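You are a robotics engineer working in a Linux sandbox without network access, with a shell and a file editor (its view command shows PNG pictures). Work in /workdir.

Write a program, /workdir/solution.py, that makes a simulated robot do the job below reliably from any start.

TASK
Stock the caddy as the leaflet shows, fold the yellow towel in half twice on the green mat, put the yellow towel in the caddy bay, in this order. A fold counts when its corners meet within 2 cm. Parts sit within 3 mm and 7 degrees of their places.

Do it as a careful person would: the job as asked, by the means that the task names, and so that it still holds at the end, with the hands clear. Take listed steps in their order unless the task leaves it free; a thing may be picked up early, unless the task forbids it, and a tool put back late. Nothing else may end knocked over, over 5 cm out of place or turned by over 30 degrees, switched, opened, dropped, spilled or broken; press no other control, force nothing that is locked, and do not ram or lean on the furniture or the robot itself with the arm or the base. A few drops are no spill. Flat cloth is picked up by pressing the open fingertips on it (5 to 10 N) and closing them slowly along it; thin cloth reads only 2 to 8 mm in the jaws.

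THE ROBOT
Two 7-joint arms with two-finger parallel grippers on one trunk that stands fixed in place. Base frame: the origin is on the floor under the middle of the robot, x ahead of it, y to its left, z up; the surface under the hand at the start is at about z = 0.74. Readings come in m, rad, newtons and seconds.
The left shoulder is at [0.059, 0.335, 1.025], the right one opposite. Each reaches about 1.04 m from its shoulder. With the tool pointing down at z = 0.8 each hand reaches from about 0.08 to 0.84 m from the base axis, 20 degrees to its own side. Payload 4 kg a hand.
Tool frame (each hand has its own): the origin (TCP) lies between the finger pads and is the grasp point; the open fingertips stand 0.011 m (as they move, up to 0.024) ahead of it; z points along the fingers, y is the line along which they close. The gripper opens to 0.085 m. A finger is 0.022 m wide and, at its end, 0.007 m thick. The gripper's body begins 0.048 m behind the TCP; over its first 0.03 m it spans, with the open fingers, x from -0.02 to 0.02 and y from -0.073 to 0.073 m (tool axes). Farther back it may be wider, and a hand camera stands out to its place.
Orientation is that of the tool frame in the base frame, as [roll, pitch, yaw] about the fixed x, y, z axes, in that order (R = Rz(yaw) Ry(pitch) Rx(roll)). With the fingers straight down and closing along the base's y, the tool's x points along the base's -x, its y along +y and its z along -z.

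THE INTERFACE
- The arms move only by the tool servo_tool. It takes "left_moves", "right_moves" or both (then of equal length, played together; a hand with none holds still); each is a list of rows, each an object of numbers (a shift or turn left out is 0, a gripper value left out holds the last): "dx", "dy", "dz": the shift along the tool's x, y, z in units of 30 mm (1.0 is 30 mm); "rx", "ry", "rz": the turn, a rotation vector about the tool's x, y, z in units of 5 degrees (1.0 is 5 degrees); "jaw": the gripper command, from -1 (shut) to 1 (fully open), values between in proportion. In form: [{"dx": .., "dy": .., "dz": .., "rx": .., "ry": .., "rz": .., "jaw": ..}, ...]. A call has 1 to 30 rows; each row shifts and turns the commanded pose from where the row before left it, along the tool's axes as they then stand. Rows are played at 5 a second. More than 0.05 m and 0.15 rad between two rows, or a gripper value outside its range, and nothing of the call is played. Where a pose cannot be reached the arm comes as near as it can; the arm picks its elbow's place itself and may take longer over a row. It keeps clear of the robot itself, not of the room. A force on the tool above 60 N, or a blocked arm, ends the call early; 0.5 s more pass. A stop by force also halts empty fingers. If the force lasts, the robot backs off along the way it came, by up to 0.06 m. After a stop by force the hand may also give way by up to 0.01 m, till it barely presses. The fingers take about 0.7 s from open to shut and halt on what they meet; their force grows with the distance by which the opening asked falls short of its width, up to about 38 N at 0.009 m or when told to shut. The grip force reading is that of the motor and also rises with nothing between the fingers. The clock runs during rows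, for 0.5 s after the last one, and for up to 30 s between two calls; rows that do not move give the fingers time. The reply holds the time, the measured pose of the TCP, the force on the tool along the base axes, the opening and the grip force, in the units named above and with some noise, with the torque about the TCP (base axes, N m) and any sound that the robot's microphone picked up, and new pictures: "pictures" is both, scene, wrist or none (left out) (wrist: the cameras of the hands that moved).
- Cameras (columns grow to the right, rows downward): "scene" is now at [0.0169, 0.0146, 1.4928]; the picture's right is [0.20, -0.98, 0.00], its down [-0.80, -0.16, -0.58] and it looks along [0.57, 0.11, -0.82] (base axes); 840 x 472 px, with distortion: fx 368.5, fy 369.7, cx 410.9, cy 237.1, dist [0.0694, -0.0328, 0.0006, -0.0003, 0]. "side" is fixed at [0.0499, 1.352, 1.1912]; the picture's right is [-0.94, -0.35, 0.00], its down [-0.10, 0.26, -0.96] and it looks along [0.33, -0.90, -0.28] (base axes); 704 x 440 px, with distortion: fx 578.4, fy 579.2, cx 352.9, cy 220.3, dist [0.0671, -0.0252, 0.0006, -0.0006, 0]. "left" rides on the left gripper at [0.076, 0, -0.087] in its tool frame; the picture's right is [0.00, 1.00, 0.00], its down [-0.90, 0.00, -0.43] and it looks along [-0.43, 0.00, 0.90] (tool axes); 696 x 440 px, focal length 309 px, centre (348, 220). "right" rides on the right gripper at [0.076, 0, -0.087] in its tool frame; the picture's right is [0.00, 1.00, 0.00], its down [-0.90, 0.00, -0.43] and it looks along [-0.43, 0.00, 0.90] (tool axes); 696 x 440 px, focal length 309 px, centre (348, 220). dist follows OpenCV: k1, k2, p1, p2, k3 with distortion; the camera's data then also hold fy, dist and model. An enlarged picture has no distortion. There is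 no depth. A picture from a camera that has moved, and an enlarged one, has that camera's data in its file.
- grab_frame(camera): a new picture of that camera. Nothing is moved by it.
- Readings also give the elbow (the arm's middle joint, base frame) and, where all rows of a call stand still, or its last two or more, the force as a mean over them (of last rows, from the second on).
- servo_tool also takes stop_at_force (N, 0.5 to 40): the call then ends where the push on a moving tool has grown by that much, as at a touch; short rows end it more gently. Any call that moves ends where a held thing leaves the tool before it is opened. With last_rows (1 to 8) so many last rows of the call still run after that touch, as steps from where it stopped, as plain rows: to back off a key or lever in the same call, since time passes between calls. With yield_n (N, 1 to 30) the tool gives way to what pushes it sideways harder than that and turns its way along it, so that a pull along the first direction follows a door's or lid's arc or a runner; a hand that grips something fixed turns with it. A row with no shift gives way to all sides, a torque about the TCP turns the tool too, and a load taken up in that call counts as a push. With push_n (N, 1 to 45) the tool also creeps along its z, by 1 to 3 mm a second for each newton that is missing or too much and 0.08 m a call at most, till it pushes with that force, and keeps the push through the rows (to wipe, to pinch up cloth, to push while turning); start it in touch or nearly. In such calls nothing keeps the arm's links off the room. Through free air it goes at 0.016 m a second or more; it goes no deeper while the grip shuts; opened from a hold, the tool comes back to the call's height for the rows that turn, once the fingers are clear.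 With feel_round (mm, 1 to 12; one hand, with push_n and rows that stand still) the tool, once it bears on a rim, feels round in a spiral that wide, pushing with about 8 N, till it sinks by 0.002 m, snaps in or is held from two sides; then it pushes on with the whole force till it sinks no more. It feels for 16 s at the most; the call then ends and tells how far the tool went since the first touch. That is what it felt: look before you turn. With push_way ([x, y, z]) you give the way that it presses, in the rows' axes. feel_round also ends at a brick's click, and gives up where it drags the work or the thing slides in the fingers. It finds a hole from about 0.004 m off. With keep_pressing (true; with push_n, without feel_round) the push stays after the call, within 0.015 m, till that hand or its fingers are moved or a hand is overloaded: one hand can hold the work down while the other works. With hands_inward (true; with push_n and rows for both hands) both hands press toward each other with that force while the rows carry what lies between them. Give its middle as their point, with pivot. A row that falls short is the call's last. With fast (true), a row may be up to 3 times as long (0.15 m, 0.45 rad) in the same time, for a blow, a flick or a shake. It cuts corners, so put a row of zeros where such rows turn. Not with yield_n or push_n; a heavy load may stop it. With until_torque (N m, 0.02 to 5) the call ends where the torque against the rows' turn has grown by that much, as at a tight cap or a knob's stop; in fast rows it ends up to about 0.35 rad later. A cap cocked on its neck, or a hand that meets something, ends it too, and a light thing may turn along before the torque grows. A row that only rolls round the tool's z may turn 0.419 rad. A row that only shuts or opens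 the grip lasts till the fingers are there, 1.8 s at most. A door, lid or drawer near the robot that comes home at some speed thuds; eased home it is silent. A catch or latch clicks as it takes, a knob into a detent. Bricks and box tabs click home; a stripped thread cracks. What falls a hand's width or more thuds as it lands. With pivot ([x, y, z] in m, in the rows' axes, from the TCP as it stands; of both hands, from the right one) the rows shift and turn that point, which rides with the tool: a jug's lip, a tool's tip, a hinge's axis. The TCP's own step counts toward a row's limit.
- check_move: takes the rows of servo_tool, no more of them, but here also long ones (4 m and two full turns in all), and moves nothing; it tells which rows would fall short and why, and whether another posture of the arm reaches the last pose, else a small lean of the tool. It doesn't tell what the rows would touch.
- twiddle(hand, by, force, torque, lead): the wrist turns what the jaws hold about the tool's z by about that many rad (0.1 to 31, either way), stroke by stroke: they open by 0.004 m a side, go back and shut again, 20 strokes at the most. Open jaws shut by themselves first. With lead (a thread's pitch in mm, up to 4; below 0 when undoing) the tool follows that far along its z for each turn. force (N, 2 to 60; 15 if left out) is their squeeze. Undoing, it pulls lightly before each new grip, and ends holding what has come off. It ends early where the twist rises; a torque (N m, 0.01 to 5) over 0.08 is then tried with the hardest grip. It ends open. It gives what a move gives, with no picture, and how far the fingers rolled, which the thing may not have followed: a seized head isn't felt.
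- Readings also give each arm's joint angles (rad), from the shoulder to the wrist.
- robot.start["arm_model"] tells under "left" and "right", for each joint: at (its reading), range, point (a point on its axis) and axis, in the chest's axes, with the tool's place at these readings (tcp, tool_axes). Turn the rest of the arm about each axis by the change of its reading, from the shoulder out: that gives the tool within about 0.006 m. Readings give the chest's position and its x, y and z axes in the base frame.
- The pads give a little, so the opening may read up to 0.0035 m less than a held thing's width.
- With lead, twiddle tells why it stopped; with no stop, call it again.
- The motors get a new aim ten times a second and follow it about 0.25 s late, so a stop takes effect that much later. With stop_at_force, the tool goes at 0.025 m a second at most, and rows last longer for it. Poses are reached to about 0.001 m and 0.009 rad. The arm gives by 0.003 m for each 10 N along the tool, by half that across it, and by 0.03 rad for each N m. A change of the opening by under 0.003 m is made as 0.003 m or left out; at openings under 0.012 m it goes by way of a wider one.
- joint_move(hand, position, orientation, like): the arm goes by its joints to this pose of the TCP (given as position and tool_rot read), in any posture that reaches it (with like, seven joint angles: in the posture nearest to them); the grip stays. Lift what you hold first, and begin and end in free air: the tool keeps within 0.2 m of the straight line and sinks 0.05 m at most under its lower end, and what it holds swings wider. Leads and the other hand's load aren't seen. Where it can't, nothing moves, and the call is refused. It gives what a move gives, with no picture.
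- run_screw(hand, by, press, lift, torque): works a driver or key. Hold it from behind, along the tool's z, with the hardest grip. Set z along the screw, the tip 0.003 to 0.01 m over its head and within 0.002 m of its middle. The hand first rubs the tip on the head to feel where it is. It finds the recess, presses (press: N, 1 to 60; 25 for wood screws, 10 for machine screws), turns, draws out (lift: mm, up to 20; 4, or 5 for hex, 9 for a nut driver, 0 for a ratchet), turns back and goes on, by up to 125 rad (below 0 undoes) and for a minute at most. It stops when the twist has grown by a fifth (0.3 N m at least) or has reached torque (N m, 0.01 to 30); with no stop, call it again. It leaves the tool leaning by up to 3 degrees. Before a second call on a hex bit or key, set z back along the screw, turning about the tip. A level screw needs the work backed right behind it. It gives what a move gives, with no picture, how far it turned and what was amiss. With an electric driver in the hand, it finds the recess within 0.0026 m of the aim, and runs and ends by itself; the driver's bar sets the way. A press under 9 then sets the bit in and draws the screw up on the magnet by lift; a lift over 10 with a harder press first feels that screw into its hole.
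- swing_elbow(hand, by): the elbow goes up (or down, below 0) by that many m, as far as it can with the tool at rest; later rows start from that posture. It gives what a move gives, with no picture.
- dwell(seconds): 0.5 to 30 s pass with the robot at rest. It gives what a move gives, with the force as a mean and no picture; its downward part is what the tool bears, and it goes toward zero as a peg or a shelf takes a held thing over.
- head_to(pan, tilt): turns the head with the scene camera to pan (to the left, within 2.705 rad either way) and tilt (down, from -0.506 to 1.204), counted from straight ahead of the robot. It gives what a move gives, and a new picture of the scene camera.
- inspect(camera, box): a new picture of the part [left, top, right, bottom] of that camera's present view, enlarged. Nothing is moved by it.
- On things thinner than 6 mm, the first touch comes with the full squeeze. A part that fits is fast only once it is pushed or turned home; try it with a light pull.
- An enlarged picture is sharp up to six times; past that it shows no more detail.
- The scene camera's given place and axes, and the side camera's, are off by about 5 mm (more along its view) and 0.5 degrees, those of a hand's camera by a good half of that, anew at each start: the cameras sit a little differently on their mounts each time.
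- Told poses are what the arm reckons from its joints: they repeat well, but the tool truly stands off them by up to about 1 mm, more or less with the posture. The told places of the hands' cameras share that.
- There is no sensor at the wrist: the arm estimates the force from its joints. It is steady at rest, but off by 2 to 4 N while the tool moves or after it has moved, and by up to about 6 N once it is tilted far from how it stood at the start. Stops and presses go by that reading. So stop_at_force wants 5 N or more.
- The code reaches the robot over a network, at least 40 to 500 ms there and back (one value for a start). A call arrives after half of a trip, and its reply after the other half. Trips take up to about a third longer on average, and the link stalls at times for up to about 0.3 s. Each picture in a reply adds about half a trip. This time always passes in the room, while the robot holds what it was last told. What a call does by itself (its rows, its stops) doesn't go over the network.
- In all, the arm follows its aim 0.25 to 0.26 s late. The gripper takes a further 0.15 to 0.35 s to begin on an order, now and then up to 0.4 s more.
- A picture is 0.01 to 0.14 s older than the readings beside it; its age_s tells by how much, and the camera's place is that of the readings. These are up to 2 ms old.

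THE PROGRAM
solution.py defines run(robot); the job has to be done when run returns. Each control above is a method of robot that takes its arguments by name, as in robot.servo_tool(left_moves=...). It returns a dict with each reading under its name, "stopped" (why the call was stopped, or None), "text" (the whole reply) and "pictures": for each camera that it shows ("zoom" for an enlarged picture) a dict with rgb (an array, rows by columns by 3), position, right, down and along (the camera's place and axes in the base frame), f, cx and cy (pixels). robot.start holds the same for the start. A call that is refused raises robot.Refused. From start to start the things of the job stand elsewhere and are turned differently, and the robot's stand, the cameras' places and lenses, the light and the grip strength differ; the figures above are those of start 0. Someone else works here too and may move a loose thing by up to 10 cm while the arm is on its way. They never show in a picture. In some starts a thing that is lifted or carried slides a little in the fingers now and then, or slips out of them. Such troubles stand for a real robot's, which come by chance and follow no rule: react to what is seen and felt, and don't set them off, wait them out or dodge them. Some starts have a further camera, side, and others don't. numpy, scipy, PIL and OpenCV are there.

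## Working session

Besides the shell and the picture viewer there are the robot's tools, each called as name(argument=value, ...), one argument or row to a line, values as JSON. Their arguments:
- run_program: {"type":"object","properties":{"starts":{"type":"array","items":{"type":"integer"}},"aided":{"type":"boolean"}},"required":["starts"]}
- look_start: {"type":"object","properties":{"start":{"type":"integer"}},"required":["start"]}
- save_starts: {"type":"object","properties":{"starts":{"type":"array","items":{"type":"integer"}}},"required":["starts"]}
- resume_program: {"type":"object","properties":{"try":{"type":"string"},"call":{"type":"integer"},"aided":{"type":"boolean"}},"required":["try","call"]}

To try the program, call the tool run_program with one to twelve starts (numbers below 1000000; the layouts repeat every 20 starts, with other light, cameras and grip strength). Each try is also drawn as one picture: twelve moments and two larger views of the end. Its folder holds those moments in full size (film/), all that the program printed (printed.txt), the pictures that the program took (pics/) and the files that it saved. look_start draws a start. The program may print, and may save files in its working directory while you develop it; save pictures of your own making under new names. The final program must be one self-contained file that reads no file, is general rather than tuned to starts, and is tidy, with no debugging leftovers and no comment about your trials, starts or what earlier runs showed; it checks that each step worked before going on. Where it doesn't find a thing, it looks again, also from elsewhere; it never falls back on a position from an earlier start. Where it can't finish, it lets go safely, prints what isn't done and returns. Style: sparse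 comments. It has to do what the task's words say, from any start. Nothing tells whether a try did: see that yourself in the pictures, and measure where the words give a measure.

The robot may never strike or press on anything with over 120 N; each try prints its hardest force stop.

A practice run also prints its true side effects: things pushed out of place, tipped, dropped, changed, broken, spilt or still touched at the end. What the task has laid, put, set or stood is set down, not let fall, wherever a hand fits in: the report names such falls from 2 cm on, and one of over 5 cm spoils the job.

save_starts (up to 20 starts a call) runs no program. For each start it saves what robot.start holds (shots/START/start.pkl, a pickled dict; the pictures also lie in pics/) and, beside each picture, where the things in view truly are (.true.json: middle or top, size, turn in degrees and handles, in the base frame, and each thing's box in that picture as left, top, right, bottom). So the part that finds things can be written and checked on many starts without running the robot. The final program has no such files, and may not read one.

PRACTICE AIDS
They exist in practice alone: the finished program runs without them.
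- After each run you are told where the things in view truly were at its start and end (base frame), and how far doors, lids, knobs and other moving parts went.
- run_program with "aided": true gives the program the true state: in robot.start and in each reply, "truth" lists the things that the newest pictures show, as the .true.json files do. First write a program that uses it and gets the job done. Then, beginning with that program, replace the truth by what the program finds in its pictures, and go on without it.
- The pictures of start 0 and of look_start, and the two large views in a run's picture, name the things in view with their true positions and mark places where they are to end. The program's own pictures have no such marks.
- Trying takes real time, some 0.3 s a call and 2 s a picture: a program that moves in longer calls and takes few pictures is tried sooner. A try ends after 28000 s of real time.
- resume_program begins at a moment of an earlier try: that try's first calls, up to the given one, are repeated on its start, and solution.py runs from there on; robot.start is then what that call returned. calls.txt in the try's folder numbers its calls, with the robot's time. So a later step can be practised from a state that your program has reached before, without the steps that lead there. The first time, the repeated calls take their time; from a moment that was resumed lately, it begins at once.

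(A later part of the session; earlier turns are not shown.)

```bash
cd /workdir && cat src/caddy.py src/parts.py src/shop.py; cat exp/r3.py exp/res2.py
```

```text
TABLE, MAT, FLOOR, BLOCK = 0.74, 0.742, 0.744, 0.770
BORE_TOP = BLOCK - 0.003
HOLES = np.array([[127.0, 82.3, 18.4], [127.0, 23.1, 18.4], [127.0, -38.0, 21.4], [127.0, -90.2, 6.9],
                  [65.7, 78.4, 16.4], [65.7, 20.3, 13.8], [65.7, -32.0, 7.3], [65.7, -82.1, 7.3]]) / 1000
BAY, BLOCK_MIDDLE = np.array([-0.056, 0.0]), np.array([0.096, 0.0])
BAY_HALF, CADDY_HALF = np.array([0.098, 0.107]), np.array([0.158, 0.111])


def placed(pose, points):
    """Points of a frame with this x, y and turn."""
    return np.asarray(points, float) @ turn(UP, pose[2])[:2, :2].T + pose[:2]


def local(pose, xy):
    return (xy - pose[:2]) @ turn(UP, pose[2])[:2, :2]


def ring(n):
    return heading(np.arange(n) * 2 * np.pi / n).T


def caddy_guess(view):
    """The caddy's pose from its red bay and dark holes, and how well they match."""
    plan = Plan((0.55, -0.1), 0.5, 0.004, 0.76)
    rg, gb, light = chroma(view.sample(plan.points), 0.6)
    red = np.clip((rg - gb - 0.2) / 0.3, 0, 1) * (light > 15)
    model = Plan((0, 0), 0.22, plan.step, 0)
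    best = (-1.0,)
    for angle in np.radians(np.arange(-40, 41, 4)):
        box = lambda x0, x1, y: model.fill(placed([0, 0, angle], [(x0, -y), (x1, -y), (x1, y), (x0, y)])).astype(np.float32)
        bay, rest = box(-0.152, 0.03, 0.105), box(-0.18, 0.15, 0.135) - box(-0.158, 0.04, 0.111)
        score = cv2.filter2D(red, -1, bay / bay.sum() - rest / rest.sum(), borderType=cv2.BORDER_CONSTANT)
        best = max(best, (float(score.max()), *plan.points.reshape(-1, 3)[score.argmax(), :2], angle))
    return np.array(best[1:]), best[0]


def bore(view, light, centre, radius, reach=0.003):
    """The middle of the dark bore near this place, and the share of its rim that was seen."""
    dirs, steps = ring(48), np.arange(-reach - 0.001, reach + 0.00101, 0.0002)
    xy = centre + dirs[:, None] * (radius + steps)[:, None]
    rise = ndimage.gaussian_filter1d(view.sample(np.dstack([xy, np.full(xy.shape[:2], BORE_TOP)]), light), 2.5, order=1)[:, 5:-5]
    edge, strength = steps[5:-5][rise.argmax(1)], rise.max(1)
    weight = clear = np.clip(strength / 0.012, 0, 1) ** 2
    design = np.c_[dirs, np.ones(len(dirs))]
    for scale in (0.002, 0.001, 0.0006, 0.0005):
        fit = np.linalg.solve(design.T * weight @ design + np.diag([0.01, 0.01, 1.0]), design.T * weight @ edge)
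        weight = clear / (1 + ((edge - design @ fit) / scale) ** 4)
    return centre + fit[:2], float(weight.mean())


def find_holes(view, pose, empty, reach=0.015, sway=0.0):
    """The middles of those empty holes that show clearly, by their numbers."""
    light = np.log(view.rgb[..., :2].astype(np.float32).mean(-1) + 8)
    plan = Plan(placed(pose, BLOCK_MIDDLE), 0.13 + reach, 0.001, BORE_TOP)
    level = cv2.GaussianBlur(view.sample(plan.points, light), (0, 0), 1.2)
    slopes = [np.tanh(s / 0.04) for s in np.gradient(level)]
    model, dirs, best = Plan((0, 0), 0.125, plan.step, 0), ring(60), (-1e9,)
    for angle in pose[2] + np.arange(-sway, sway + 0.001, 0.025):
        kernels = np.zeros((2, model.n, model.n), np.float32)
        for x, y, r in HOLES[empty]:
            cols, rows = np.round(model.cell(placed([0, 0, angle], (x, y) - BLOCK_MIDDLE) + r * dirs)).astype(int).T
            kernels[:, rows, cols] = dirs.T
        score = sum(cv2.filter2D(s, -1, k) for s, k in zip(slopes, kernels))[130:-130, 130:-130]
        best = max(best, (float(score.max()), *plan.points[130:-130, 130:-130].reshape(-1, 3)[score.argmax(), :2], angle))
    found = {}
    for i in empty:
        centre = placed(np.array(best[1:]), HOLES[i, :2] - BLOCK_MIDDLE)
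        for span in (0.004, 0.002):
            centre, seen = bore(view, light, centre, HOLES[i, 2], span)
        if seen > 0.6:
            found[i] = centre
    return found


def fitted(pose, found):
    """The caddy's pose through the holes that were found; with few of them it keeps its turn."""
    holes, seen = HOLES[list(found), :2], np.array(list(found.values()))
    misfit = lambda q: np.r_[(placed(q, holes) - seen).ravel(), 0.012 * (q[2] - pose[2])]
    return least_squares(misfit, pose, loss="soft_l1", f_scale=0.001).x


def mount_error(views, pose):
    """How a hand's camera really sits, as a shift and a turn in its own axes, from several views of the holes."""
    seen = []
    for view in views:
        found = find_holes(view, pose, range(len(HOLES)), 0.025, 0.08)
        if len(found) >= 4:
            seen.append((view, list(found), view.project([at(xy, BORE_TOP) for xy in found.values()])))
    if len(seen) < 3:
        return None

    def misfit(q):
        parts = [(v.corrected(q[:6]).project(np.c_[placed(q[6:], HOLES[i, :2]), np.full(len(i), BORE_TOP)]) - px).ravel() for v, i, px in seen]
        return np.concatenate(parts + [1.5 * q[:6] / [0.002, 0.002, 0.004, 0.003, 0.003, 0.003]])

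    q = least_squares(misfit, np.r_[np.zeros(6), pose], x_scale=0.001, loss="soft_l1", f_scale=1.5).x
    return q[:6], q[6:]


# Colours as log(R/G), log(G/B) and log brightness, each less that of the table's wood, and the spread of the brightness.
BLACK, WHITE, CHROME, STEEL = (-0.14, -0.33, -0.75, 0.35), (-0.19, -0.35, 0.25, 0.3), (0.04, -0.08, -0.45, 0.35), (-0.12, -0.28, 0.1, 0.6)
BLUE, NAVY, YELLOW, RED = (-0.62, -0.9, -0.5, 0.4), (-0.15, -0.55, -0.6, 0.4), (0.02, 1.05, -0.05, 0.4), (0.7, 0.25, -0.75, 0.4)
GREEN, LABEL, HOLLOW = (-0.8, 0.15, -0.42, 0.4), (-0.25, -0.08, -0.2, 0.4), (0.0, -0.1, -1.4, 0.35)


class Kind:
    """A round part: the height of its foot and of the grip, and its profile from the foot up as height, radius (mm) and colour."""

    def __init__(self, name, foot, grip, *profile):
        self.name, self.foot, self.grip = name, foot, grip
        self.z, self.r = (np.array([p[k] for p in profile]) / 1000 for k in (0, 1))
        self.colours = [p[2] for p in profile[1:]]
        self.height, self.radius = self.z.max(), self.r.max()
        self.held = 2 * self.radius_at(grip - 0.003)
        self.freed = max(self.held, 2 * self.r[self.z > grip].max()) + 0.01

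    def radius_at(self, z):
        return np.interp(z, self.z, self.r, left=0, right=0)

    def shows(self, points, slope):
        """Which of its points are not hidden by the part itself, seen from x at this slope."""
        s = np.arange(0.001, 0.14, 0.002)
        ray = points[:, None] + s[:, None] * [np.cos(slope), 0, np.sin(slope)]
        return (np.hypot(ray[..., 0], ray[..., 1]) > self.radius_at(ray[..., 2]) - 0.0003).all(1)

    @functools.cache
    def looks(self, slope):
        """Points of the skin with their colours, and of the edges with their normals, as seen from x at this slope."""
        skin, edges = [], []
        for z0, z1, r0, r1, colour in zip(self.z, self.z[1:], self.r, self.r[1:], self.colours):
            if colour:
                for d in ring(8):
                    facing = unit([d[0] * (z1 - z0), d[1] * (z1 - z0), r0 - r1]) @ [np.cos(slope), 0, np.sin(slope)]
                    skin.append((*d * (r0 + r1) / 2, (z0 + z1) / 2, *colour, facing - 0.15))
            edges += [(0, s * self.radius_at(z), z, 0, s, 0) for z in np.arange(z0 + 0.003, z1, 0.006 / max(np.cos(slope), 0.1)) for s in (-1, 1)]
            edges += [(*d * r0, z0, *d, 0) for d in ring(6 + 2 * int(r0 / 0.0025))]
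        skin, edges = np.array(skin), np.array(edges)
        return skin[self.shows(skin[:, :3], slope) & (skin[:, 7] > 0)], edges[self.shows(edges[:, :3], slope)]


OIL = Kind("oil bottle", TABLE, 0.062, (0, 18), (22, 18, NAVY), (63, 18, NAVY), (70, 18, BLUE), (85, 10, BLUE), (85, 12.7, None), (98, 12.7, BLACK), (98, 0, BLACK))
STABILIZER = Kind("stabilizer bottle", TABLE, 0.072, (0, 21), (25, 21, YELLOW), (75, 21, None), (81, 21, YELLOW), (98, 10, YELLOW), (98, 12.7, None),
                  (112, 12.5, BLACK), (112, 0, BLACK))
JAR = Kind("grease jar", TABLE, 0.056, (0, 16), (16, 16, STEEL), (46, 16, LABEL), (46, 17, None), (57.5, 16.7, GREEN), (58, 0, GREEN))
SOCKET = Kind("plug socket", TABLE, 0.058, (0, 13.5), (59, 13.5, CHROME), (63, 11.3, None), (63, 4.7, STEEL), (63, 1.5, HOLLOW), (63, 0, HOLLOW))
GAUGE = Kind("tire gauge", FLOOR, 0.086, (25, 6), (60, 6, RED), (97, 6, RED), (110, 8, CHROME), (117, 9, CHROME), (127, 5, None), (127, 0, STEEL))
PLUG = Kind("spark plug", FLOOR, 0.072, (28, 11), (40, 11, None), (46, 7, None), (62, 6, WHITE), (77, 6, WHITE), (78, 3, WHITE), (86, 3, None), (86, 0, STEEL))
LEAFLET = (OIL, OIL, STABILIZER, GAUGE, JAR, SOCKET, PLUG, PLUG)


class PartsView:
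    """A hand camera's picture, made ready for matching the parts' looks."""

    def __init__(self, view, wood_at, opening=MAX_OPEN):
        self.view = view
        rg, gb, light = chroma(view.rgb, 0.7)
        colour = np.dstack([rg, gb, np.log(light)])
        rows, cols = np.indices(light.shape)
        self.free = ((rows < 255) | (rows < 390) & (np.abs(cols - 348) < 1200 * opening)).astype(np.float32)
        table = Plan(wood_at, 0.16, 0.005, TABLE).points
        wood = view.sample(table, colour)[view.sample(table, self.free) > 0.9]
        wood = wood[(np.abs(wood[:, :2] - (0.33, 0.42)) < 0.2).all(1)]
        colour -= np.median(wood, 0) if len(wood) > 50 else (0.33, 0.42, 4.8)
        colour[..., :2] *= np.clip((colour[..., 2:] + 1.8) / 0.7, 0, 1)
        self.image = np.dstack([np.maximum(colour, -1.4), self.free])

    def match(self, kind, xy, slack):
        """For a part standing at each xy: how well its colours and its edges show, and how much of it is in view."""
        toward = self.view.pos[:2] - xy
        far = np.linalg.norm(toward, axis=1)
        slopes = np.round(np.arctan2(self.view.pos[2] - kind.foot - 0.8 * kind.height, far), 1)
        u = (toward + 1e-9) / (far[:, None] + 1e-9)
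        out = np.zeros((3, len(xy)))
        for slope in np.unique(slopes[slopes > 0.3]):
            i = np.flatnonzero(slopes == slope)

            def sample(p):
                level = xy[i, None] + u[i, None] * p[:, :1] + u[i, None, ::-1] * [-1, 1] * p[:, 1:2]
                return self.view.sample(np.dstack([level, np.tile(kind.foot + p[:, 2], (len(i), 1))]), self.image)

            skin, edges = kind.looks(slope)
            seen = sample(skin)
            unlike = (((seen[..., :2] - skin[:, 3:5]) / 0.2) ** 2).sum(-1) + ((seen[..., 2] - skin[:, 5]) / skin[:, 6]) ** 2
            inner, outer = (sample(edges[:, :3] + s * slack * edges[:, 3:]) for s in (-1, 1))
            step = np.tanh(np.linalg.norm((inner - outer)[..., :3], axis=-1) / 0.35) * (inner[..., 3] * outer[..., 3] > 0.99)
            weight = seen[..., 3] * skin[:, 7] / skin[:, 7].sum()
            out[:, i] = (weight * np.minimum(unlike, 10)).sum(1), step.mean(1), weight.sum(1)
        return out


def likeness(views, kind, xy, slack):
    unlike, edges, seen = sum(v.match(kind, xy, slack) for v in views)
    return np.exp(-(unlike + 2) / (seen + 0.2) / 2) * edges / (seen + 0.2)


def pinpoint(views, kind, xy):
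    """Where the part near xy stands exactly, and how well it matches."""
    for half, step, slack in ((0.005, 0.001, 0.0015), (0.0015, 0.00025, 0.0008)):
        grid = Plan(xy, half, step, 0).points[..., :2]
        flat = grid.reshape(-1, 2)
        score = sum(v.match(kind, flat, slack)[1] for v in views) if step < 0.001 else likeness(views, kind, flat, slack)
        xy = flat[ndimage.gaussian_filter(score.reshape(grid.shape[:2]), 0.8, mode="nearest").argmax()]
    return xy, float(likeness(views, kind, xy[None], 0.0015)[0])


def find_parts(views, kinds, centre, caddy):
    """The likeliest places of these parts outside the caddy, as pairs of kind and place."""
    plan = Plan(centre, 0.3, 0.0025, 0)
    xy = plan.points.reshape(-1, 3)[:, :2]
    keep = (np.abs(local(caddy, xy)) > CADDY_HALF + 0.005).any(1) & (np.abs(xy[:, 1] - centre[1]) < 0.2)
    peaks = []
    for kind in set(kinds):
        score = np.zeros((plan.n, plan.n))
        score.flat[keep] = likeness(views, kind, xy[keep], 0.002)
        peaks += [(score.flat[i], kind, xy[i]) for i in np.flatnonzero((score == ndimage.maximum_filter(score, 15)) & (score > 0.08))]
    found = []
    for _, kind, xy in sorted(peaks, key=lambda p: -p[0]):
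        if sum(k is kind for k, _ in found) < kinds.count(kind) and all(norm(xy - q) > kind.radius + k.radius - 0.003 for k, q in found):
            found.append((kind, pinpoint(views, kind, xy)[0]))
    return found


class Unfinished(Exception):
    pass


class Bench(Body):
    """The robot at the table: where things stand, and moves that keep clear of them."""

    def __init__(self, robot):
        super().__init__(robot)
        self.mount = {h: np.zeros(6) for h in HANDS}
        self.caddy = None
        self.loose, self.stocked = [], []

    def look(self, hand):
        return View(self.note(self.robot.grab_frame(camera=hand))["pictures"][hand]).corrected(self.mount[hand])

    def hole(self, i):
        return placed(self.caddy, HOLES[i, :2])

    def posts(self):
        """What stands on the table, as upright cylinders; the strip behind the caddy is left to the leaflet."""
        parts = self.loose + [(LEAFLET[i], self.hole(i)) for i in self.stocked]
        walls = np.r_[np.linspace((-1, 1), (1, 1), 24), np.linspace((-1, -1), (1, -1), 24), np.linspace((-1, -1), (-1, 1), 18)] * (CADDY_HALF - 0.008)
        return np.array([(*xy, kind.radius, FLOOR + kind.height) for kind, xy in parts] + [(*xy, 0.008, 0.774) for xy in placed(self.caddy, walls)] +
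                        [(*placed(self.caddy, (0.27 + 0.27 * (z - TABLE), y)), 0.02, z) for y in np.arange(-0.3, 0.2, 0.02) for z in (0.8, 0.9, 1.005)])

    def route(self, hand, p, R, w, load=None):
        """Waypoints up, across and down to a pose, as low as the things on the table allow; load is the radius and the drop of a held part."""
        posts, ends = self.posts(), ((self.pos(hand), self.rot(hand)), (p, R))
        for z in np.arange(min(q[2] for q, _ in ends), 1.2, 0.015):
            tops = [(q, S) if z <= q[2] else (at(q, z), reaching(hand, at(q, z), *yaw_lean(S))) for q, S in ends]
            line = np.linspace(*(unwound(hand, *top) for top in tops), 24)[1:-1]
            balls = np.concatenate([hand_balls(q[:3], down(q[3], q[4:]), max(w, self.width(hand))) for q in line])
            if gap_to_posts(balls, posts) > 0.015 and (not load or gap_to_posts(np.c_[line[:, :2], line[:, 2] - load[1], np.zeros(len(line))], posts + [0, 0, load[0] + 0.01, 0]) > 0.015):
                break
        return [tops[0], (*tops[1], None if load else w), (p, R)]

    def fly(self, hand, p, R, w, speed=0.24):
        self.go({hand: self.route(hand, p, R, w)}, speed)
        return norm(self.pos(hand) - p) < 0.004

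    def park(self, hand):
        p = at(self.caddy[:2] + (-0.05, 0.42), 1.05) if hand == "left" else np.array([0.42, self.caddy[1] - 0.25, 1.05])
        self.fly(hand, p, reaching(hand, p, outward(hand, p) + np.pi), MAX_OPEN)

    def scene_views(self):
        """Pictures of the table from the head, turned more and more ways."""
        yield View(self.note(self.robot.grab_frame(camera="scene"))["pictures"]["scene"])
        aside = {h: at((0.35, 1.5 * SHOULDER[h][1]), 1.12) for h in HANDS}
        self.go({h: [self.leaning(h, at(self.pos(h), 1.12)), (p, reaching(h, p, outward(h, p) + np.pi))] for h, p in aside.items()})
        for pan in (0.0, -0.5, 0.5):
            yield View(self.note(self.robot.head_to(pan=pan, tilt=0.95))["pictures"]["scene"])

    def find_caddy(self):
        for view in self.scene_views():
            self.caddy, match = caddy_guess(view)
            if match > 0.7:
                return
        raise Unfinished("the caddy was not found")

    def calibrate(self, hand):
        """Looks at the caddy's empty holes from several sides, which places both the caddy and the hand's camera."""
        self.park(HANDS[hand == "left"])
        for attempt in range(3):
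            block, views = at(placed(self.caddy, BLOCK_MIDDLE), BLOCK), []
            for yaw, distance in ((-1.5, 0.13), (0, 0.2), (1.5, 0.13), (-0.7, 0.16), (0.7, 0.16))[:3 + 2 * attempt]:
                self.fly(hand, *eye_pose(hand, block, outward(hand, block) + np.pi + yaw, distance), MAX_OPEN)
                views.append(self.look(hand))
            fit = mount_error(views, self.caddy)
            if fit:
                self.mount[hand], self.caddy = fit
                return
            self.park(hand)
            self.find_caddy()
        raise Unfinished("the caddy's holes were not found")


class Stocker(Bench):
    """Moves the parts into the caddy with the right hand."""

    def parts_view(self):
        return PartsView(self.look("right"), placed(self.caddy, (0.04, -0.23)), self.width("right"))

    def survey_parts(self):
        wanted = [kind for i, kind in enumerate(LEAFLET) if i not in self.stocked]
        views = []
        for y in (-0.235, -0.17, -0.3):
            for x in (0.16, 0.02, -0.13):
                self.fly("right", *eye_pose("right", at(placed(self.caddy, (x, y)), 0.8), np.pi / 2, 0.31, 0.0), MAX_OPEN)
                views.append(self.parts_view())
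            self.loose = find_parts(views, wanted, placed(self.caddy, (0.03, -0.21)), self.caddy)
            if len(self.loose) == len(wanted):
                break
        plugs = [xy for kind, xy in self.loose if kind is PLUG]
        if len(plugs) == 2:
            self.rack_turn = bearing(plugs[0] - plugs[1])

    def plan_grip(self, i, xy):
        """The hand's orientation at the part and at its hole, such that both are in reach and clear of the other things."""
        kind, posts = LEAFLET[i], self.posts()

        def ways(p, w, lean, yaws):
            for yaw in yaws:
                R = down(yaw, -lean * heading(yaw))
                if abs(roll("right", p, yaw)) < 2.5 and in_reach("right", p, R, 0.02) and in_reach("right", p + 0.06 * UP, R, 0.01):
                    gap = min(gap_to_posts(hand_balls(p - s * R[:, 2], R, w), posts[(posts[:, 3] > 0.78)]) for s in (0, 0.03, 0.06))
                    yield 0.05 * abs(roll("right", p, yaw)) + 100 * max(0, 0.015 - gap), yaw, R

        # The leaflet shows the plugs' flats along the caddy's sides.
        twist = self.caddy[2] - self.rack_turn if kind is PLUG else 0.0
        yaws, options = np.radians(np.arange(0, 360, 10)), []
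        for lean in (0, 0.1, -0.1, 0.2, -0.2, 0.3, -0.3, 0.4, -0.4, 0.5, 0.6):
            if options and min(o[0] for o in options) < abs(lean):
                break
            takes = ways(at(xy, kind.foot + kind.grip), kind.freed + 0.008, lean, yaws)
            puts = list(ways(at(self.hole(i), FLOOR + kind.grip), kind.freed, lean, yaws + twist))
            options += [(a[0] + b[0] + abs(lean) + 0.02 * abs(a[1] - b[1]), a[2], b[2]) for a in takes for b in puts
                        if kind is not PLUG or abs(wrap(6 * (b[1] - a[1] - twist))) < 0.1]
        if not options:
            raise Unfinished("the " + kind.name + " is out of reach")
        return min(options, key=lambda o: o[0])[1:]

    def holds_part(self, kind):
        return abs(self.width("right") - kind.held) < 0.004

    def back_off(self, kind):
        p, R = self.pos("right"), self.rot("right")
        self.move("right", w=kind.freed)
        self.move("right", p - max(0.065, kind.height - kind.grip + 0.045) * R[:, 2], speed=0.1)

    def take(self, kind, xy, R):
        above = at(xy, kind.foot + kind.height)
        self.fly("right", *eye_pose("right", above, yaw_lean(R)[0], 0.09, 0.07), 0.07)
        views = [self.parts_view()]
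        xy, match = pinpoint(views, kind, xy)
        log("   top", kind.name, mm(xy), "%.2f" % match)
        w = kind.freed + 0.008
        self.fly("right", at(xy, kind.foot + kind.grip) - 0.075 * R[:, 2], R, max(w, 0.05), speed=0.15)
        views.append(self.parts_view())
        xy, match = pinpoint(views, kind, xy)
        last = likeness(views[1:], kind, xy[None], 0.0015)[0]
        log("   near", (1000 * xy).round(1), "%.2f %.2f" % (match, last))
        if match < 0.07 or last < 0.03:
            return False
        p = at(xy, kind.foot + kind.grip)
        self.go({"right": [(p - 0.06 * R[:, 2], R, w), (None,), (p,)]}, speed=0.1)
        if norm(self.pos("right") - p) < 0.003:
            self.move("right", w=0.0)
        log("   shut", self.width("right"), self.force("right"), mm(self.pos("right") - p))
        if not self.holds_part(kind):
            self.back_off(kind)
            return False
        self.move("right", p + 0.035 * UP, speed=0.08)
        return self.holds_part(kind)

    def sight_hole(self, i):
        """Updates the caddy's pose from the holes that the right hand's camera sees; False if they aren't there."""
        empty = [j for j in range(len(HOLES)) if j not in self.stocked]
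        found = find_holes(self.look("right"), self.caddy, empty, 0.008)
        log("   holes", {j: (1000 * (xy - self.hole(j))).round(1).tolist() for j, xy in found.items()})
        if found:
            self.caddy = fitted(self.caddy, found)
        return bool(found)

    def put(self, i, R):
        kind = LEAFLET[i]
        self.go({"right": self.route("right", at(self.hole(i), BLOCK + 0.018 + kind.grip), R, kind.held, (kind.radius, kind.grip))}, speed=0.15)
        if not self.holds_part(kind):
            return False
        self.sight_hole(i)
        seated = lambda: self.pos("right")[2] - kind.grip < FLOOR + 0.013
        for _ in range(3):
            self.move("right", at(self.hole(i), BLOCK + 0.014 + kind.grip), R, speed=0.05)
            self.move("right", at(self.hole(i), FLOOR - 0.002 + kind.grip), speed=0.025, stop_at_force=7)
            log("   in", mm(self.pos("right") - at(self.hole(i), FLOOR + kind.grip)), self.force("right"), self.width("right"))
            if not self.holds_part(kind):
                return False
            if not seated():
                self.play({"right": [{"jaw": -1}] * 3}, push_n=8, feel_round=5, push_way=(R.T @ -UP).tolist())
                log("   felt", mm(self.pos("right") - at(self.hole(i), FLOOR + kind.grip)))
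            if seated():
                self.back_off(kind)
                return True
            self.move("right", self.pos("right") + 0.015 * UP, speed=0.05)
            self.sight_hole(i)
        raise Unfinished("the " + kind.name + " would not go into its hole")

    def stands_in_hole(self, i):
        """Looks whether the part is in its hole, and takes the caddy's place from it."""
        kind = copy.copy(LEAFLET[i])
        kind.foot = FLOOR
        view = self.parts_view()
        xy, match = pinpoint([view], kind, self.hole(i))
        log("   stands", (1000 * (xy - self.hole(i))).round(1), "%.2f" % match)
        return match > 0.03

    def stock_part(self, i):
        kind = LEAFLET[i]
        for _ in range(5):
            places = [j for j, (k, _) in enumerate(self.loose) if k is kind]
            if places:
                xy = self.loose.pop(places[0])[1]
                take, put = self.plan_grip(i, xy)
                self.loose.append((kind, xy))
                log("==", i, kind.name, self.state["clock"], [np.degrees([yaw_lean(R)[0], norm(yaw_lean(R)[1])]).round().tolist() for R in (take, put)])
                taken = self.take(kind, xy, take)
                if taken:
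                    self.loose.pop()
                if taken and self.put(i, put) and self.stands_in_hole(i):
                    self.stocked.append(i)
                    return
            self.survey_parts()
        raise Unfinished("the " + kind.name + " is not in the caddy")

    def stock(self):
        self.rack_turn = np.pi / 2
        self.survey_parts()
        log("loose", [(k.name[:4], mm(xy)) for k, xy in self.loose])
        for i in range(len(LEAFLET)):
            self.stock_part(i)


class Job(Stocker, Folder):
    pass


def run(robot):
    b = Job(robot)
    view = View(robot.start["pictures"]["scene"])
    b.find_caddy()
    guess = b.caddy
    for h in HANDS:
        b.calibrate(h)
    b.mat = find_mat(view)[0] + (b.caddy - guess)[:2]
    log("cal", [b.mount[h].round(5).tolist() for h in HANDS], b.caddy.round(4).tolist(), b.mat.round(4).tolist())
    try:
        b.stock()
        b.park("right")
        b.note(robot.grab_frame(camera="scene"))
        report(b)
        b.fold()
    except Unfinished as e:
        log("UNFINISHED", e)
    bay = at(placed(b.caddy, BAY), FLOOR)
    b.park("right")
    b.fly("left", *eye_pose("left", bay, outward("left", bay) + np.pi, 0.2, 0.0), MAX_OPEN)
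    cv2.imwrite("it99.jpg", b.look("left").sample(Plan(bay, 0.19, 0.001, 0.75).points)[::-1, ::-1, ::-1])
    gaps(b, "end", X, Y)


def resumed(robot):
    b = Folder(robot)
    key = min(POINTS, key=lambda k: abs(POINTS[k][0] - robot.start["clock"]))
    m, c, mat = POINTS[key][1]
    b.key = key
    b.mount, b.caddy, b.mat = {h: np.array(x) for h, x in zip(HANDS, m)}, np.array(c), np.array(mat)
    log("cal", m, c, mat)
    log("from", key)
    b.stocked = list(range(8))
    b.dice, b.let_go_at, b.round, b.laid, b.ironed, b.flips = np.random.default_rng(0), [], 0, X, [], 0
    for h in HANDS:
        if b.width(h) < 0.012:
            b.jaw[h] = -1.0
    return b


def status(b, folds):
    cloth = b.survey_towel()
    short, stray = cloth.flaws()
    t = towel(b)
    log("===", b.round, b.state["clock"], "folds", folds, "area %.2f" % (cloth.area / AREA), "box", mm(cloth.box()), "short", mm(np.minimum(short, 1)), "stray", mm(stray), t["lies_open"], mm(t["own_corners"]))
    drawing("it%02d" % b.round, b.view, cloth)
    b.round += 1
    return cloth


def bay_picture(b):
    bay = at(placed(b.caddy, BAY), FLOOR)
    b.park("right")
    b.fly("left", *eye_pose("left", bay, outward("left", bay) + np.pi, 0.2, 0.0), MAX_OPEN)
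    cv2.imwrite("it99.jpg", b.look("left").sample(Plan(bay, 0.19, 0.001, 0.75).points)[::-1, ::-1, ::-1])
    gaps(b, "end", X, Y)
```

```bash
cd /workdir && ls -lt exp | head -40; ls runs | sed 's/_start.*//' | uniq -c | tail -40; cat lg.sh sm.sh
```

```text
total 264
-rw-r--r-- 1 agent agent   109 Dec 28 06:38 s4.py
-rw-r--r-- 1 agent agent  7884 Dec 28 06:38 dbg.py
-rw-r--r-- 1 agent agent   485 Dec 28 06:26 r2.py
-rw-r--r-- 1 agent agent  2746 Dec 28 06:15 s3.py
-rw-r--r-- 1 agent agent  1826 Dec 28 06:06 s2.py
-rw-r--r-- 1 agent agent  1245 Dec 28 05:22 res2.py
-rw-r--r-- 1 agent agent   353 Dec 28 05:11 s1.py
-rw-r--r-- 1 agent agent  2062 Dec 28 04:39 points.json
-rw-r--r-- 1 agent agent   929 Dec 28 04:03 q3.py
-rw-r--r-- 1 agent agent  1365 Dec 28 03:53 q2.py
-rw-r--r-- 1 agent agent  1268 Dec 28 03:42 q1.py
-rw-r--r-- 1 agent agent   841 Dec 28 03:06 p1.py
-rw-r--r-- 1 agent agent   670 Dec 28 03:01 p2.py
-rw-r--r-- 1 agent agent  1408 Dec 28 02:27 i5.py
-rw-r--r-- 1 agent agent   724 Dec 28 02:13 i4.py
-rw-r--r-- 1 agent agent  1101 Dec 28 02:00 i3.py
-rw-r--r-- 1 agent agent  1356 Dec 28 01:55 i2.py
-rw-r--r-- 1 agent agent  2221 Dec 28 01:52 i1.py
-rw-r--r-- 1 agent agent  2190 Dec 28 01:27 w3.py
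-rw-r--r-- 1 agent agent  2209 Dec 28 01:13 w2.py
-rw-r--r-- 1 agent agent  1147 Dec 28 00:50 w1.py
-rw-r--r-- 1 agent agent   746 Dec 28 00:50 res.py
-rw-r--r-- 1 agent agent   853 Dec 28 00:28 r3.py
-rw-r--r-- 1 agent agent   215 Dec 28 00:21 v8.py
-rw-r--r-- 1 agent agent  3867 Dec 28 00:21 carry.py
-rw-r--r-- 1 agent agent  2789 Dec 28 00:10 v7.py
-rw-r--r-- 1 agent agent  2731 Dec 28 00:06 v6.py
-rw-r--r-- 1 agent agent  2700 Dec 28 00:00 v5.py
-rw-r--r-- 1 agent agent  1630 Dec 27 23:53 v4.py
-rw-r--r-- 1 agent agent  2329 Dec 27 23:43 v3.py
-rw-r--r-- 1 agent agent   432 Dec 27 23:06 v2.py
-rw-r--r-- 1 agent agent   755 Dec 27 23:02 v1.py
-rw-r--r-- 1 agent agent   318 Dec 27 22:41 u9.py
-rw-r--r-- 1 agent agent  1980 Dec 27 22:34 u8.py
-rw-r--r-- 1 agent agent  1951 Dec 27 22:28 u7.py
-rw-r--r-- 1 agent agent  1479 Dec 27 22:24 u6.py
-rw-r--r-- 1 agent agent  1924 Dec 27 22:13 u5.py
-rw-r--r-- 1 agent agent  2063 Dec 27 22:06 u4.py
-rw-r--r-- 1 agent agent  1034 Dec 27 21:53 u3.py
      1 035
      1 036
      1 037
      1 038
      1 039
     12 040
      1 041
      1 042
      1 043
      1 044
      1 045
      1 046
      1 047
      1 048
      1 049
      1 050
      1 051
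      1 052
      1 053
      1 054
     12 055
      1 056
      1 057
      1 058
      1 059
     12 060
      1 061
      1 062
      1 063
      1 064
     12 065
      1 066
      1 067
      1 068
     12 069
      1 070
      1 071
      1 072
      1 073
      1 074
#!/bin/sh
grep -v "aims\|  down\|dragged\|^cal\|toe moved\|clamp\|^from" "$1" | sed 's/ \[\[[0-9].*\]\]$//' | cut -c1-${2:-170}
#!/bin/bash
# sm.sh RUN : one line per round
for d in $(ls -d runs/$1_start* | sort -t t -k3 -n); do echo "## ${d##*start}"; grep -E "^===|pinched|LOST|UNFIN|NO TIP|NOT|gaps (fold|bay|end)|   best|ironed" $d/log.txt | sed -e 's/^=== \([0-9]*\) [0-9.]* folds \([0-9]\) area/@\1 f\2/; s/ [0-9.]* \[\[.*//; s/ *pinched / /; s/0\.00\([0-9]\)/\1./g; s/, /,/g; s/   gaps / /; s/box //; s/short //; s/stray //; s/ *ironed \(.\).*/I\1/; s/ *best [0-9.]* (array(\[\(.\).*\]),\(.\).*/ w\1\2/; s/ *best 0.100.*//' | tr '\n' ' ' | sed 's/@/\n/g' | sed -e '/^$/d' | cut -c1-${2:-170}; done
```

```bash
cd /workdir && sed -n 498,520p towel_v073.py.bak; for r in runs/06[5-9]_* runs/07*; do echo "== $r"; grep -E "gaps (rolled|fold2|bay|fold1)|strip|pinched" $r/log.txt | grep -B3 -A1 -E "gaps fold2|strip" | cut -c1-170 | tail -12; done | head -200
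```

```text
        return [(top - 0.022 * unit(out + side), tips[1] - 0.003 * unit(out + side) - top)] if spread.max() > 0.015 + slack else []

    def pinch_both_layers(self, grips):
        """The left hand gathers the bare strip of the lower layer, which lifts the upper one with it, and then takes that ridge farther in."""
        self.gather(grips)
        p, inward = self.pos("left"), at(-0.025 * left_of(grips["left"].closing), 0)
        self.go({"left": [(p + 0.005 * UP,), (p + 0.03 * UP, None, 0.034), (p + inward + 0.03 * UP,)]}, speed=0.08)
        zoom(self, "left", "zg%02d" % self.round)
        self.move("left", p + inward + 0.004 * UP, speed=0.06)
        self.go({h: [(self.pos(h) + z / 1000 * UP, None, 0.0) for z in (1, 1.5, 2, 2.5, 3, 3.5, 4, 4)] for h in HANDS})
        log("   pinched", [self.width(h) for h in grips])
        if self.width("left") < 0.0028 or not self.holds_cloth("right"):
            self.play({h: [{"jaw": 2 * w / MAX_OPEN - 1} for w in (0.012, 0.012, 0.012, 0.012, 0.02, 0.028, 0.036, 0.044, 0.044, 0.044)] for h in HANDS}, push_n=4)
            self.go({h: [(self.pos(h) + 0.04 * UP,)] for h in HANDS}, speed=0.1)
            raise Lost

    def slip_out(self, way):
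        """The upper finger of each tilted hand lifts off the fold, and the lower one is drawn out from under it."""
        paths = {}
        for h in HANDS:
            p, upper = self.pos(h), self.rot(h)[:, 1] * np.sign(self.rot(h)[2, 1])
            paths[h] = [(p + 0.004 * upper, None, 0.012), (p + 0.007 * upper, None, 0.018), (None,), (None,), (p + 0.007 * upper + at(0.02 * way, 0.002),), (p + at(0.03 * way, 0.05),)]
        self.go(paths, speed=0.06)
== runs/065_start0
== runs/065_start1
== runs/065_start10
   gaps fold1 [((0, 3), [-1, 1, 2]), ((1, 2), [-1, 5, 8])]
   pinched [0.0023, 0.002]
   pinched [0.0032, 0.0023]
   gaps fold2 [((3, 2), [-8, 18, 4]), ((1, 0), [52, -97, 1])]
   pinched [0.002, 0.0023]
== runs/065_start11
   gaps fold1 [((2, 3), [7, -7, 18]), ((1, 0), [2, 1, 12])]
   pinched [0.0023, 0.002]
   pinched [0.0035, 0.0093]
   gaps fold2 [((0, 3), [39, -16, 0]), ((1, 2), [36, 23, 20])]
   pinched [0.0029, 0.0023]
== runs/065_start2
   gaps fold1 [((0, 3), [8, 0, 2]), ((1, 2), [-5, -2, 0])]
   pinched [0.0024, 0.0019]
   pinched [0.0032, 0.0029]
   gaps fold2 max 88 [(0, [0, 0, 1]), (1, [13, -16, 1]), (2, [8, 72, 1]), (3, [28, 42, 18])]
   pinched [0.0024, 0.0035]
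== runs/065_start3
== runs/065_start4
== runs/065_start5
   gaps fold1 [((2, 1), [-1, -8, 1]), ((3, 0), [5, 1, 6])]
   pinched [0.002, 0.0023]
   pinched [0.0029, 0.0035]
   gaps fold2 [((1, 0), [-10, 4, 2]), ((2, 3), [-16, 22, 0])]
   pinched [0.0032, 0.0017]
== runs/065_start6
== runs/065_start7
   gaps fold1 [((0, 3), [-2, 0, 5]), ((1, 2), [0, 3, 8])]
   pinched [0.0023, 0.0023]
   pinched [0.0037, 0.0037]
   gaps fold2 [((3, 2), [-41, -18, 3]), ((0, 1), [-12, -9, 0])]
   pinched [0.0028, 0.0032]
== runs/065_start8
== runs/065_start9
   gaps fold1 [((1, 0), [-3, 0, 2]), ((2, 3), [6, 0, 13])]
   pinched [0.0023, 0.0029]
   pinched [0.0044, 0.0029]
   gaps fold2 max 62 [(0, [0, 0, 1]), (1, [-42, -45, 9]), (2, [-60, -3, 11]), (3, [-30, 11, 12])]
   pinched [0.0021, 0.0023]
== runs/066_start5
   gaps fold1 [((2, 1), [-1, -21, 1]), ((0, 3), [-29, 13, 0])]
   gaps rolled [((2, 1), [8, -18, 2]), ((3, 0), [27, -9, 1])]
   pinched [0.0029, 0.002]
   gaps fold2 max 53 [(3, [0, 0, 1]), (2, [7, 7, 1]), (1, [34, 6, 4]), (0, [-9, -25, 5])]
   pinched [0.0023, 0.0029]
== runs/067_start7
   gaps fold1 [((0, 3), [0, 0, 4]), ((1, 2), [-1, 3, 7])]
   gaps rolled [((0, 3), [8, 1, 4]), ((1, 2), [6, 5, 7])]
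   pinched [0.0053, 0.0021]
   gaps fold2 max 17 [(3, [0, 0, 1]), (0, [-3, 0, 3]), (1, [-6, 10, 8]), (2, [-5, 8, 15])]
   pinched [0.0097, 0.0028]
== runs/068_start7
   gaps fold1 [((0, 3), [-2, -3, 4]), ((1, 2), [0, 2, 7])]
   gaps rolled [((0, 3), [7, -1, 4]), ((1, 2), [11, 2, 7])]
   pinched [0.0064, 0.0044]
   gaps fold2 max 17 [(0, [0, 0, 4]), (3, [11, 1, 4]), (1, [-1, 1, 11]), (2, [0, -2, 17])]
   pinched [0.0044, 0.0032]
== runs/069_start0
== runs/069_start1
   gaps fold1 [((1, 2), [-3, 5, 0]), ((0, 3), [4, 9, 2])]
   gaps rolled [((1, 2), [6, 6, 2]), ((0, 3), [13, 9, 3])]
   pinched [0.0044, 0.0024]
   gaps fold2 max 23 [(2, [0, 0, 4]), (1, [-10, 2, 6]), (3, [-3, -20, 7]), (0, [-12, 1, 8])]
   pinched [0.0068, 0.0044]
== runs/069_start10
   gaps fold1 [((1, 0), [-11, -1, 1]), ((2, 3), [0, 7, 1])]
   gaps rolled [((0, 1), [-6, 0, 2]), ((2, 3), [9, 8, 1])]
   pinched [0.0036, 0.002]
   gaps fold2 max 25 [(0, [0, 0, 1]), (1, [-15, -3, 1]), (2, [-16, 9, 3]), (3, [7, 9, 3])]
   pinched [0.0076, 0.0]
--
   gaps fold1 [((3, 2), [-2, 1, 1]), ((0, 1), [4, 3, 2])]
   gaps rolled [((2, 3), [-9, -4, 2]), ((0, 1), [11, 4, 3])]
   pinched [0.0036, 0.0032]
   gaps fold2 max 37 [(0, [0, 0, 1]), (2, [37, 4, 1]), (3, [31, 2, 1]), (1, [25, -10, 7])]
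== runs/069_start11
   gaps fold1 [((0, 3), [1, -2, 13]), ((1, 2), [-3, -3, 4])]
   gaps rolled [((0, 3), [10, -2, 12]), ((1, 2), [6, -5, 2])]
   pinched [0.0043, 0.0029]
   gaps fold2 max 14 [(0, [0, 0, 1]), (3, [9, 2, 1]), (1, [1, 4, 11]), (2, [2, 6, 13])]
   pinched [0.0029, 0.0052]
--
   gaps fold1 [((2, 1), [-3, -8, 3]), ((3, 0), [4, -2, 1])]
   gaps rolled [((2, 1), [5, -8, 4]), ((3, 0), [13, -2, 4])]
   pinched [0.0052, 0.0023]
   gaps fold2 max 20 [(2, [0, 0, 3]), (3, [-6, -1, 4]), (1, [12, -7, 11]), (0, [-2, -1, 13])]
   pinched [0.0041, 0.0081]
== runs/069_start2
   gaps fold1 [((2, 3), [-5, -2, 0]), ((1, 0), [1, 0, 9])]
   gaps rolled [((2, 3), [6, -1, 2]), ((1, 0), [10, -2, 8])]
   pinched [0.0035, 0.0016]
   gaps fold2 max 18 [(2, [0, 0, 1]), (3, [15, 4, 2]), (1, [-1, 1, 3]), (0, [1, 0, 13])]
   pinched [0.0045, 0.0032]
== runs/069_start3
== runs/069_start4
   gaps fold1 [((0, 3), [-2, -4, 1]), ((1, 2), [-2, -4, 4])]
   gaps rolled [((0, 3), [8, -2, 3]), ((1, 2), [7, -6, 0])]
   pinched [0.0041, 0.0027]
   gaps fold2 max 17 [(3, [0, 0, 1]), (0, [-10, -1, 4]), (1, [-11, 2, 12]), (2, [-10, 3, 14])]
   pinched [0.0044, 0.0037]
== runs/069_start5
== runs/069_start6
   gaps fold1 [((2, 1), [4, -14, 10]), ((3, 0), [2, -4, 3])]
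   gaps rolled [((2, 1), [13, -13, 10]), ((3, 0), [9, -3, 5])]
   pinched [0.004, 0.0028]
   gaps fold2 max 28 [(2, [0, 0, 1]), (3, [-2, -4, 2]), (1, [25, -11, 3]), (0, [3, 0, 9])]
   pinched [0.0028, 0.002]
== runs/069_start7
   gaps fold1 [((2, 3), [1, -7, 8]), ((1, 0), [8, 4, 20])]
   gaps rolled [((2, 3), [8, -6, 6]), ((1, 0), [18, 5, 21])]
   pinched [0.0039, 0.0016]
   gaps fold2 max 29 [(3, [0, 0, 1]), (1, [-16, -4, 2]), (2, [-14, -1, 2]), (0, [-10, -12, 25])]
   pinched [0.0085, 0.0023]
== runs/069_start8
== runs/069_start9
   gaps rolled [((1, 2), [7, 3, 3]), ((0, 3), [11, 6, 7])]
   pinched [0.0, 0.0016]
   pinched [0.0039, 0.0029]
   gaps fold2 max 21 [(0, [0, 0, 1]), (2, [14, -16, 1]), (1, [3, -13, 3]), (3, [3, -2, 11])]
   pinched [0.0029, 0.0029]
== runs/070_start7
   gaps fold1 [((0, 3), [0, -2, 4]), ((1, 2), [0, 1, 7])]
   gaps rolled [((0, 3), [8, 1, 4]), ((1, 2), [3, 4, 7])]
   pinched [0.0021, 0.0021]
   gaps fold2 max 84 [(0, [0, 0, 1]), (3, [82, 18, 1]), (1, [5, -9, 7]), (2, [16, -8, 16])]
== runs/071_start7
   gaps fold1 [((0, 3), [-1, -2, 4]), ((1, 2), [0, 1, 7])]
   gaps rolled [((0, 3), [7, -2, 4]), ((1, 2), [10, 2, 7])]
   pinched [0.0044, 0.0021]
   gaps fold2 max 23 [(3, [0, 0, 13]), (0, [-14, 9, 22]), (1, [-16, -3, 28]), (2, [-11, -10, 31])]
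== runs/072_start5
   pinched [0.0023, 0.0023]
   gaps fold1 [((1, 2), [3, 8, 0]), ((3, 0), [2, 0, 5])]
   gaps rolled [((2, 1), [6, -7, 2]), ((3, 0), [10, 0, 5])]
   strip 8
== runs/073_start5
   pinched [0.0029, 0.0023]
   gaps fold1 [((2, 1), [-3, -7, 1]), ((3, 0), [2, 4, 6])]
   gaps rolled [((2, 1), [7, -3, 2]), ((3, 0), [8, 5, 6])]
   strip 8
   pinched [0.0096, 0.0041]
   gaps fold2 [((0, 1), [-5, -7, 2]), ((2, 3), [1, -6, 1])]
   pinched [0.0029, 0.0032]
== runs/074_start5
   pinched [0.0023, 0.0023]
   gaps fold1 [((2, 1), [-2, -5, 1]), ((3, 0), [1, 4, 6])]
   gaps rolled [((2, 1), [8, -2, 2]), ((3, 0), [2, 8, 6])]
   strip 5
   strip 7
   strip 7
   pinched [0.0, 0.0067]
```

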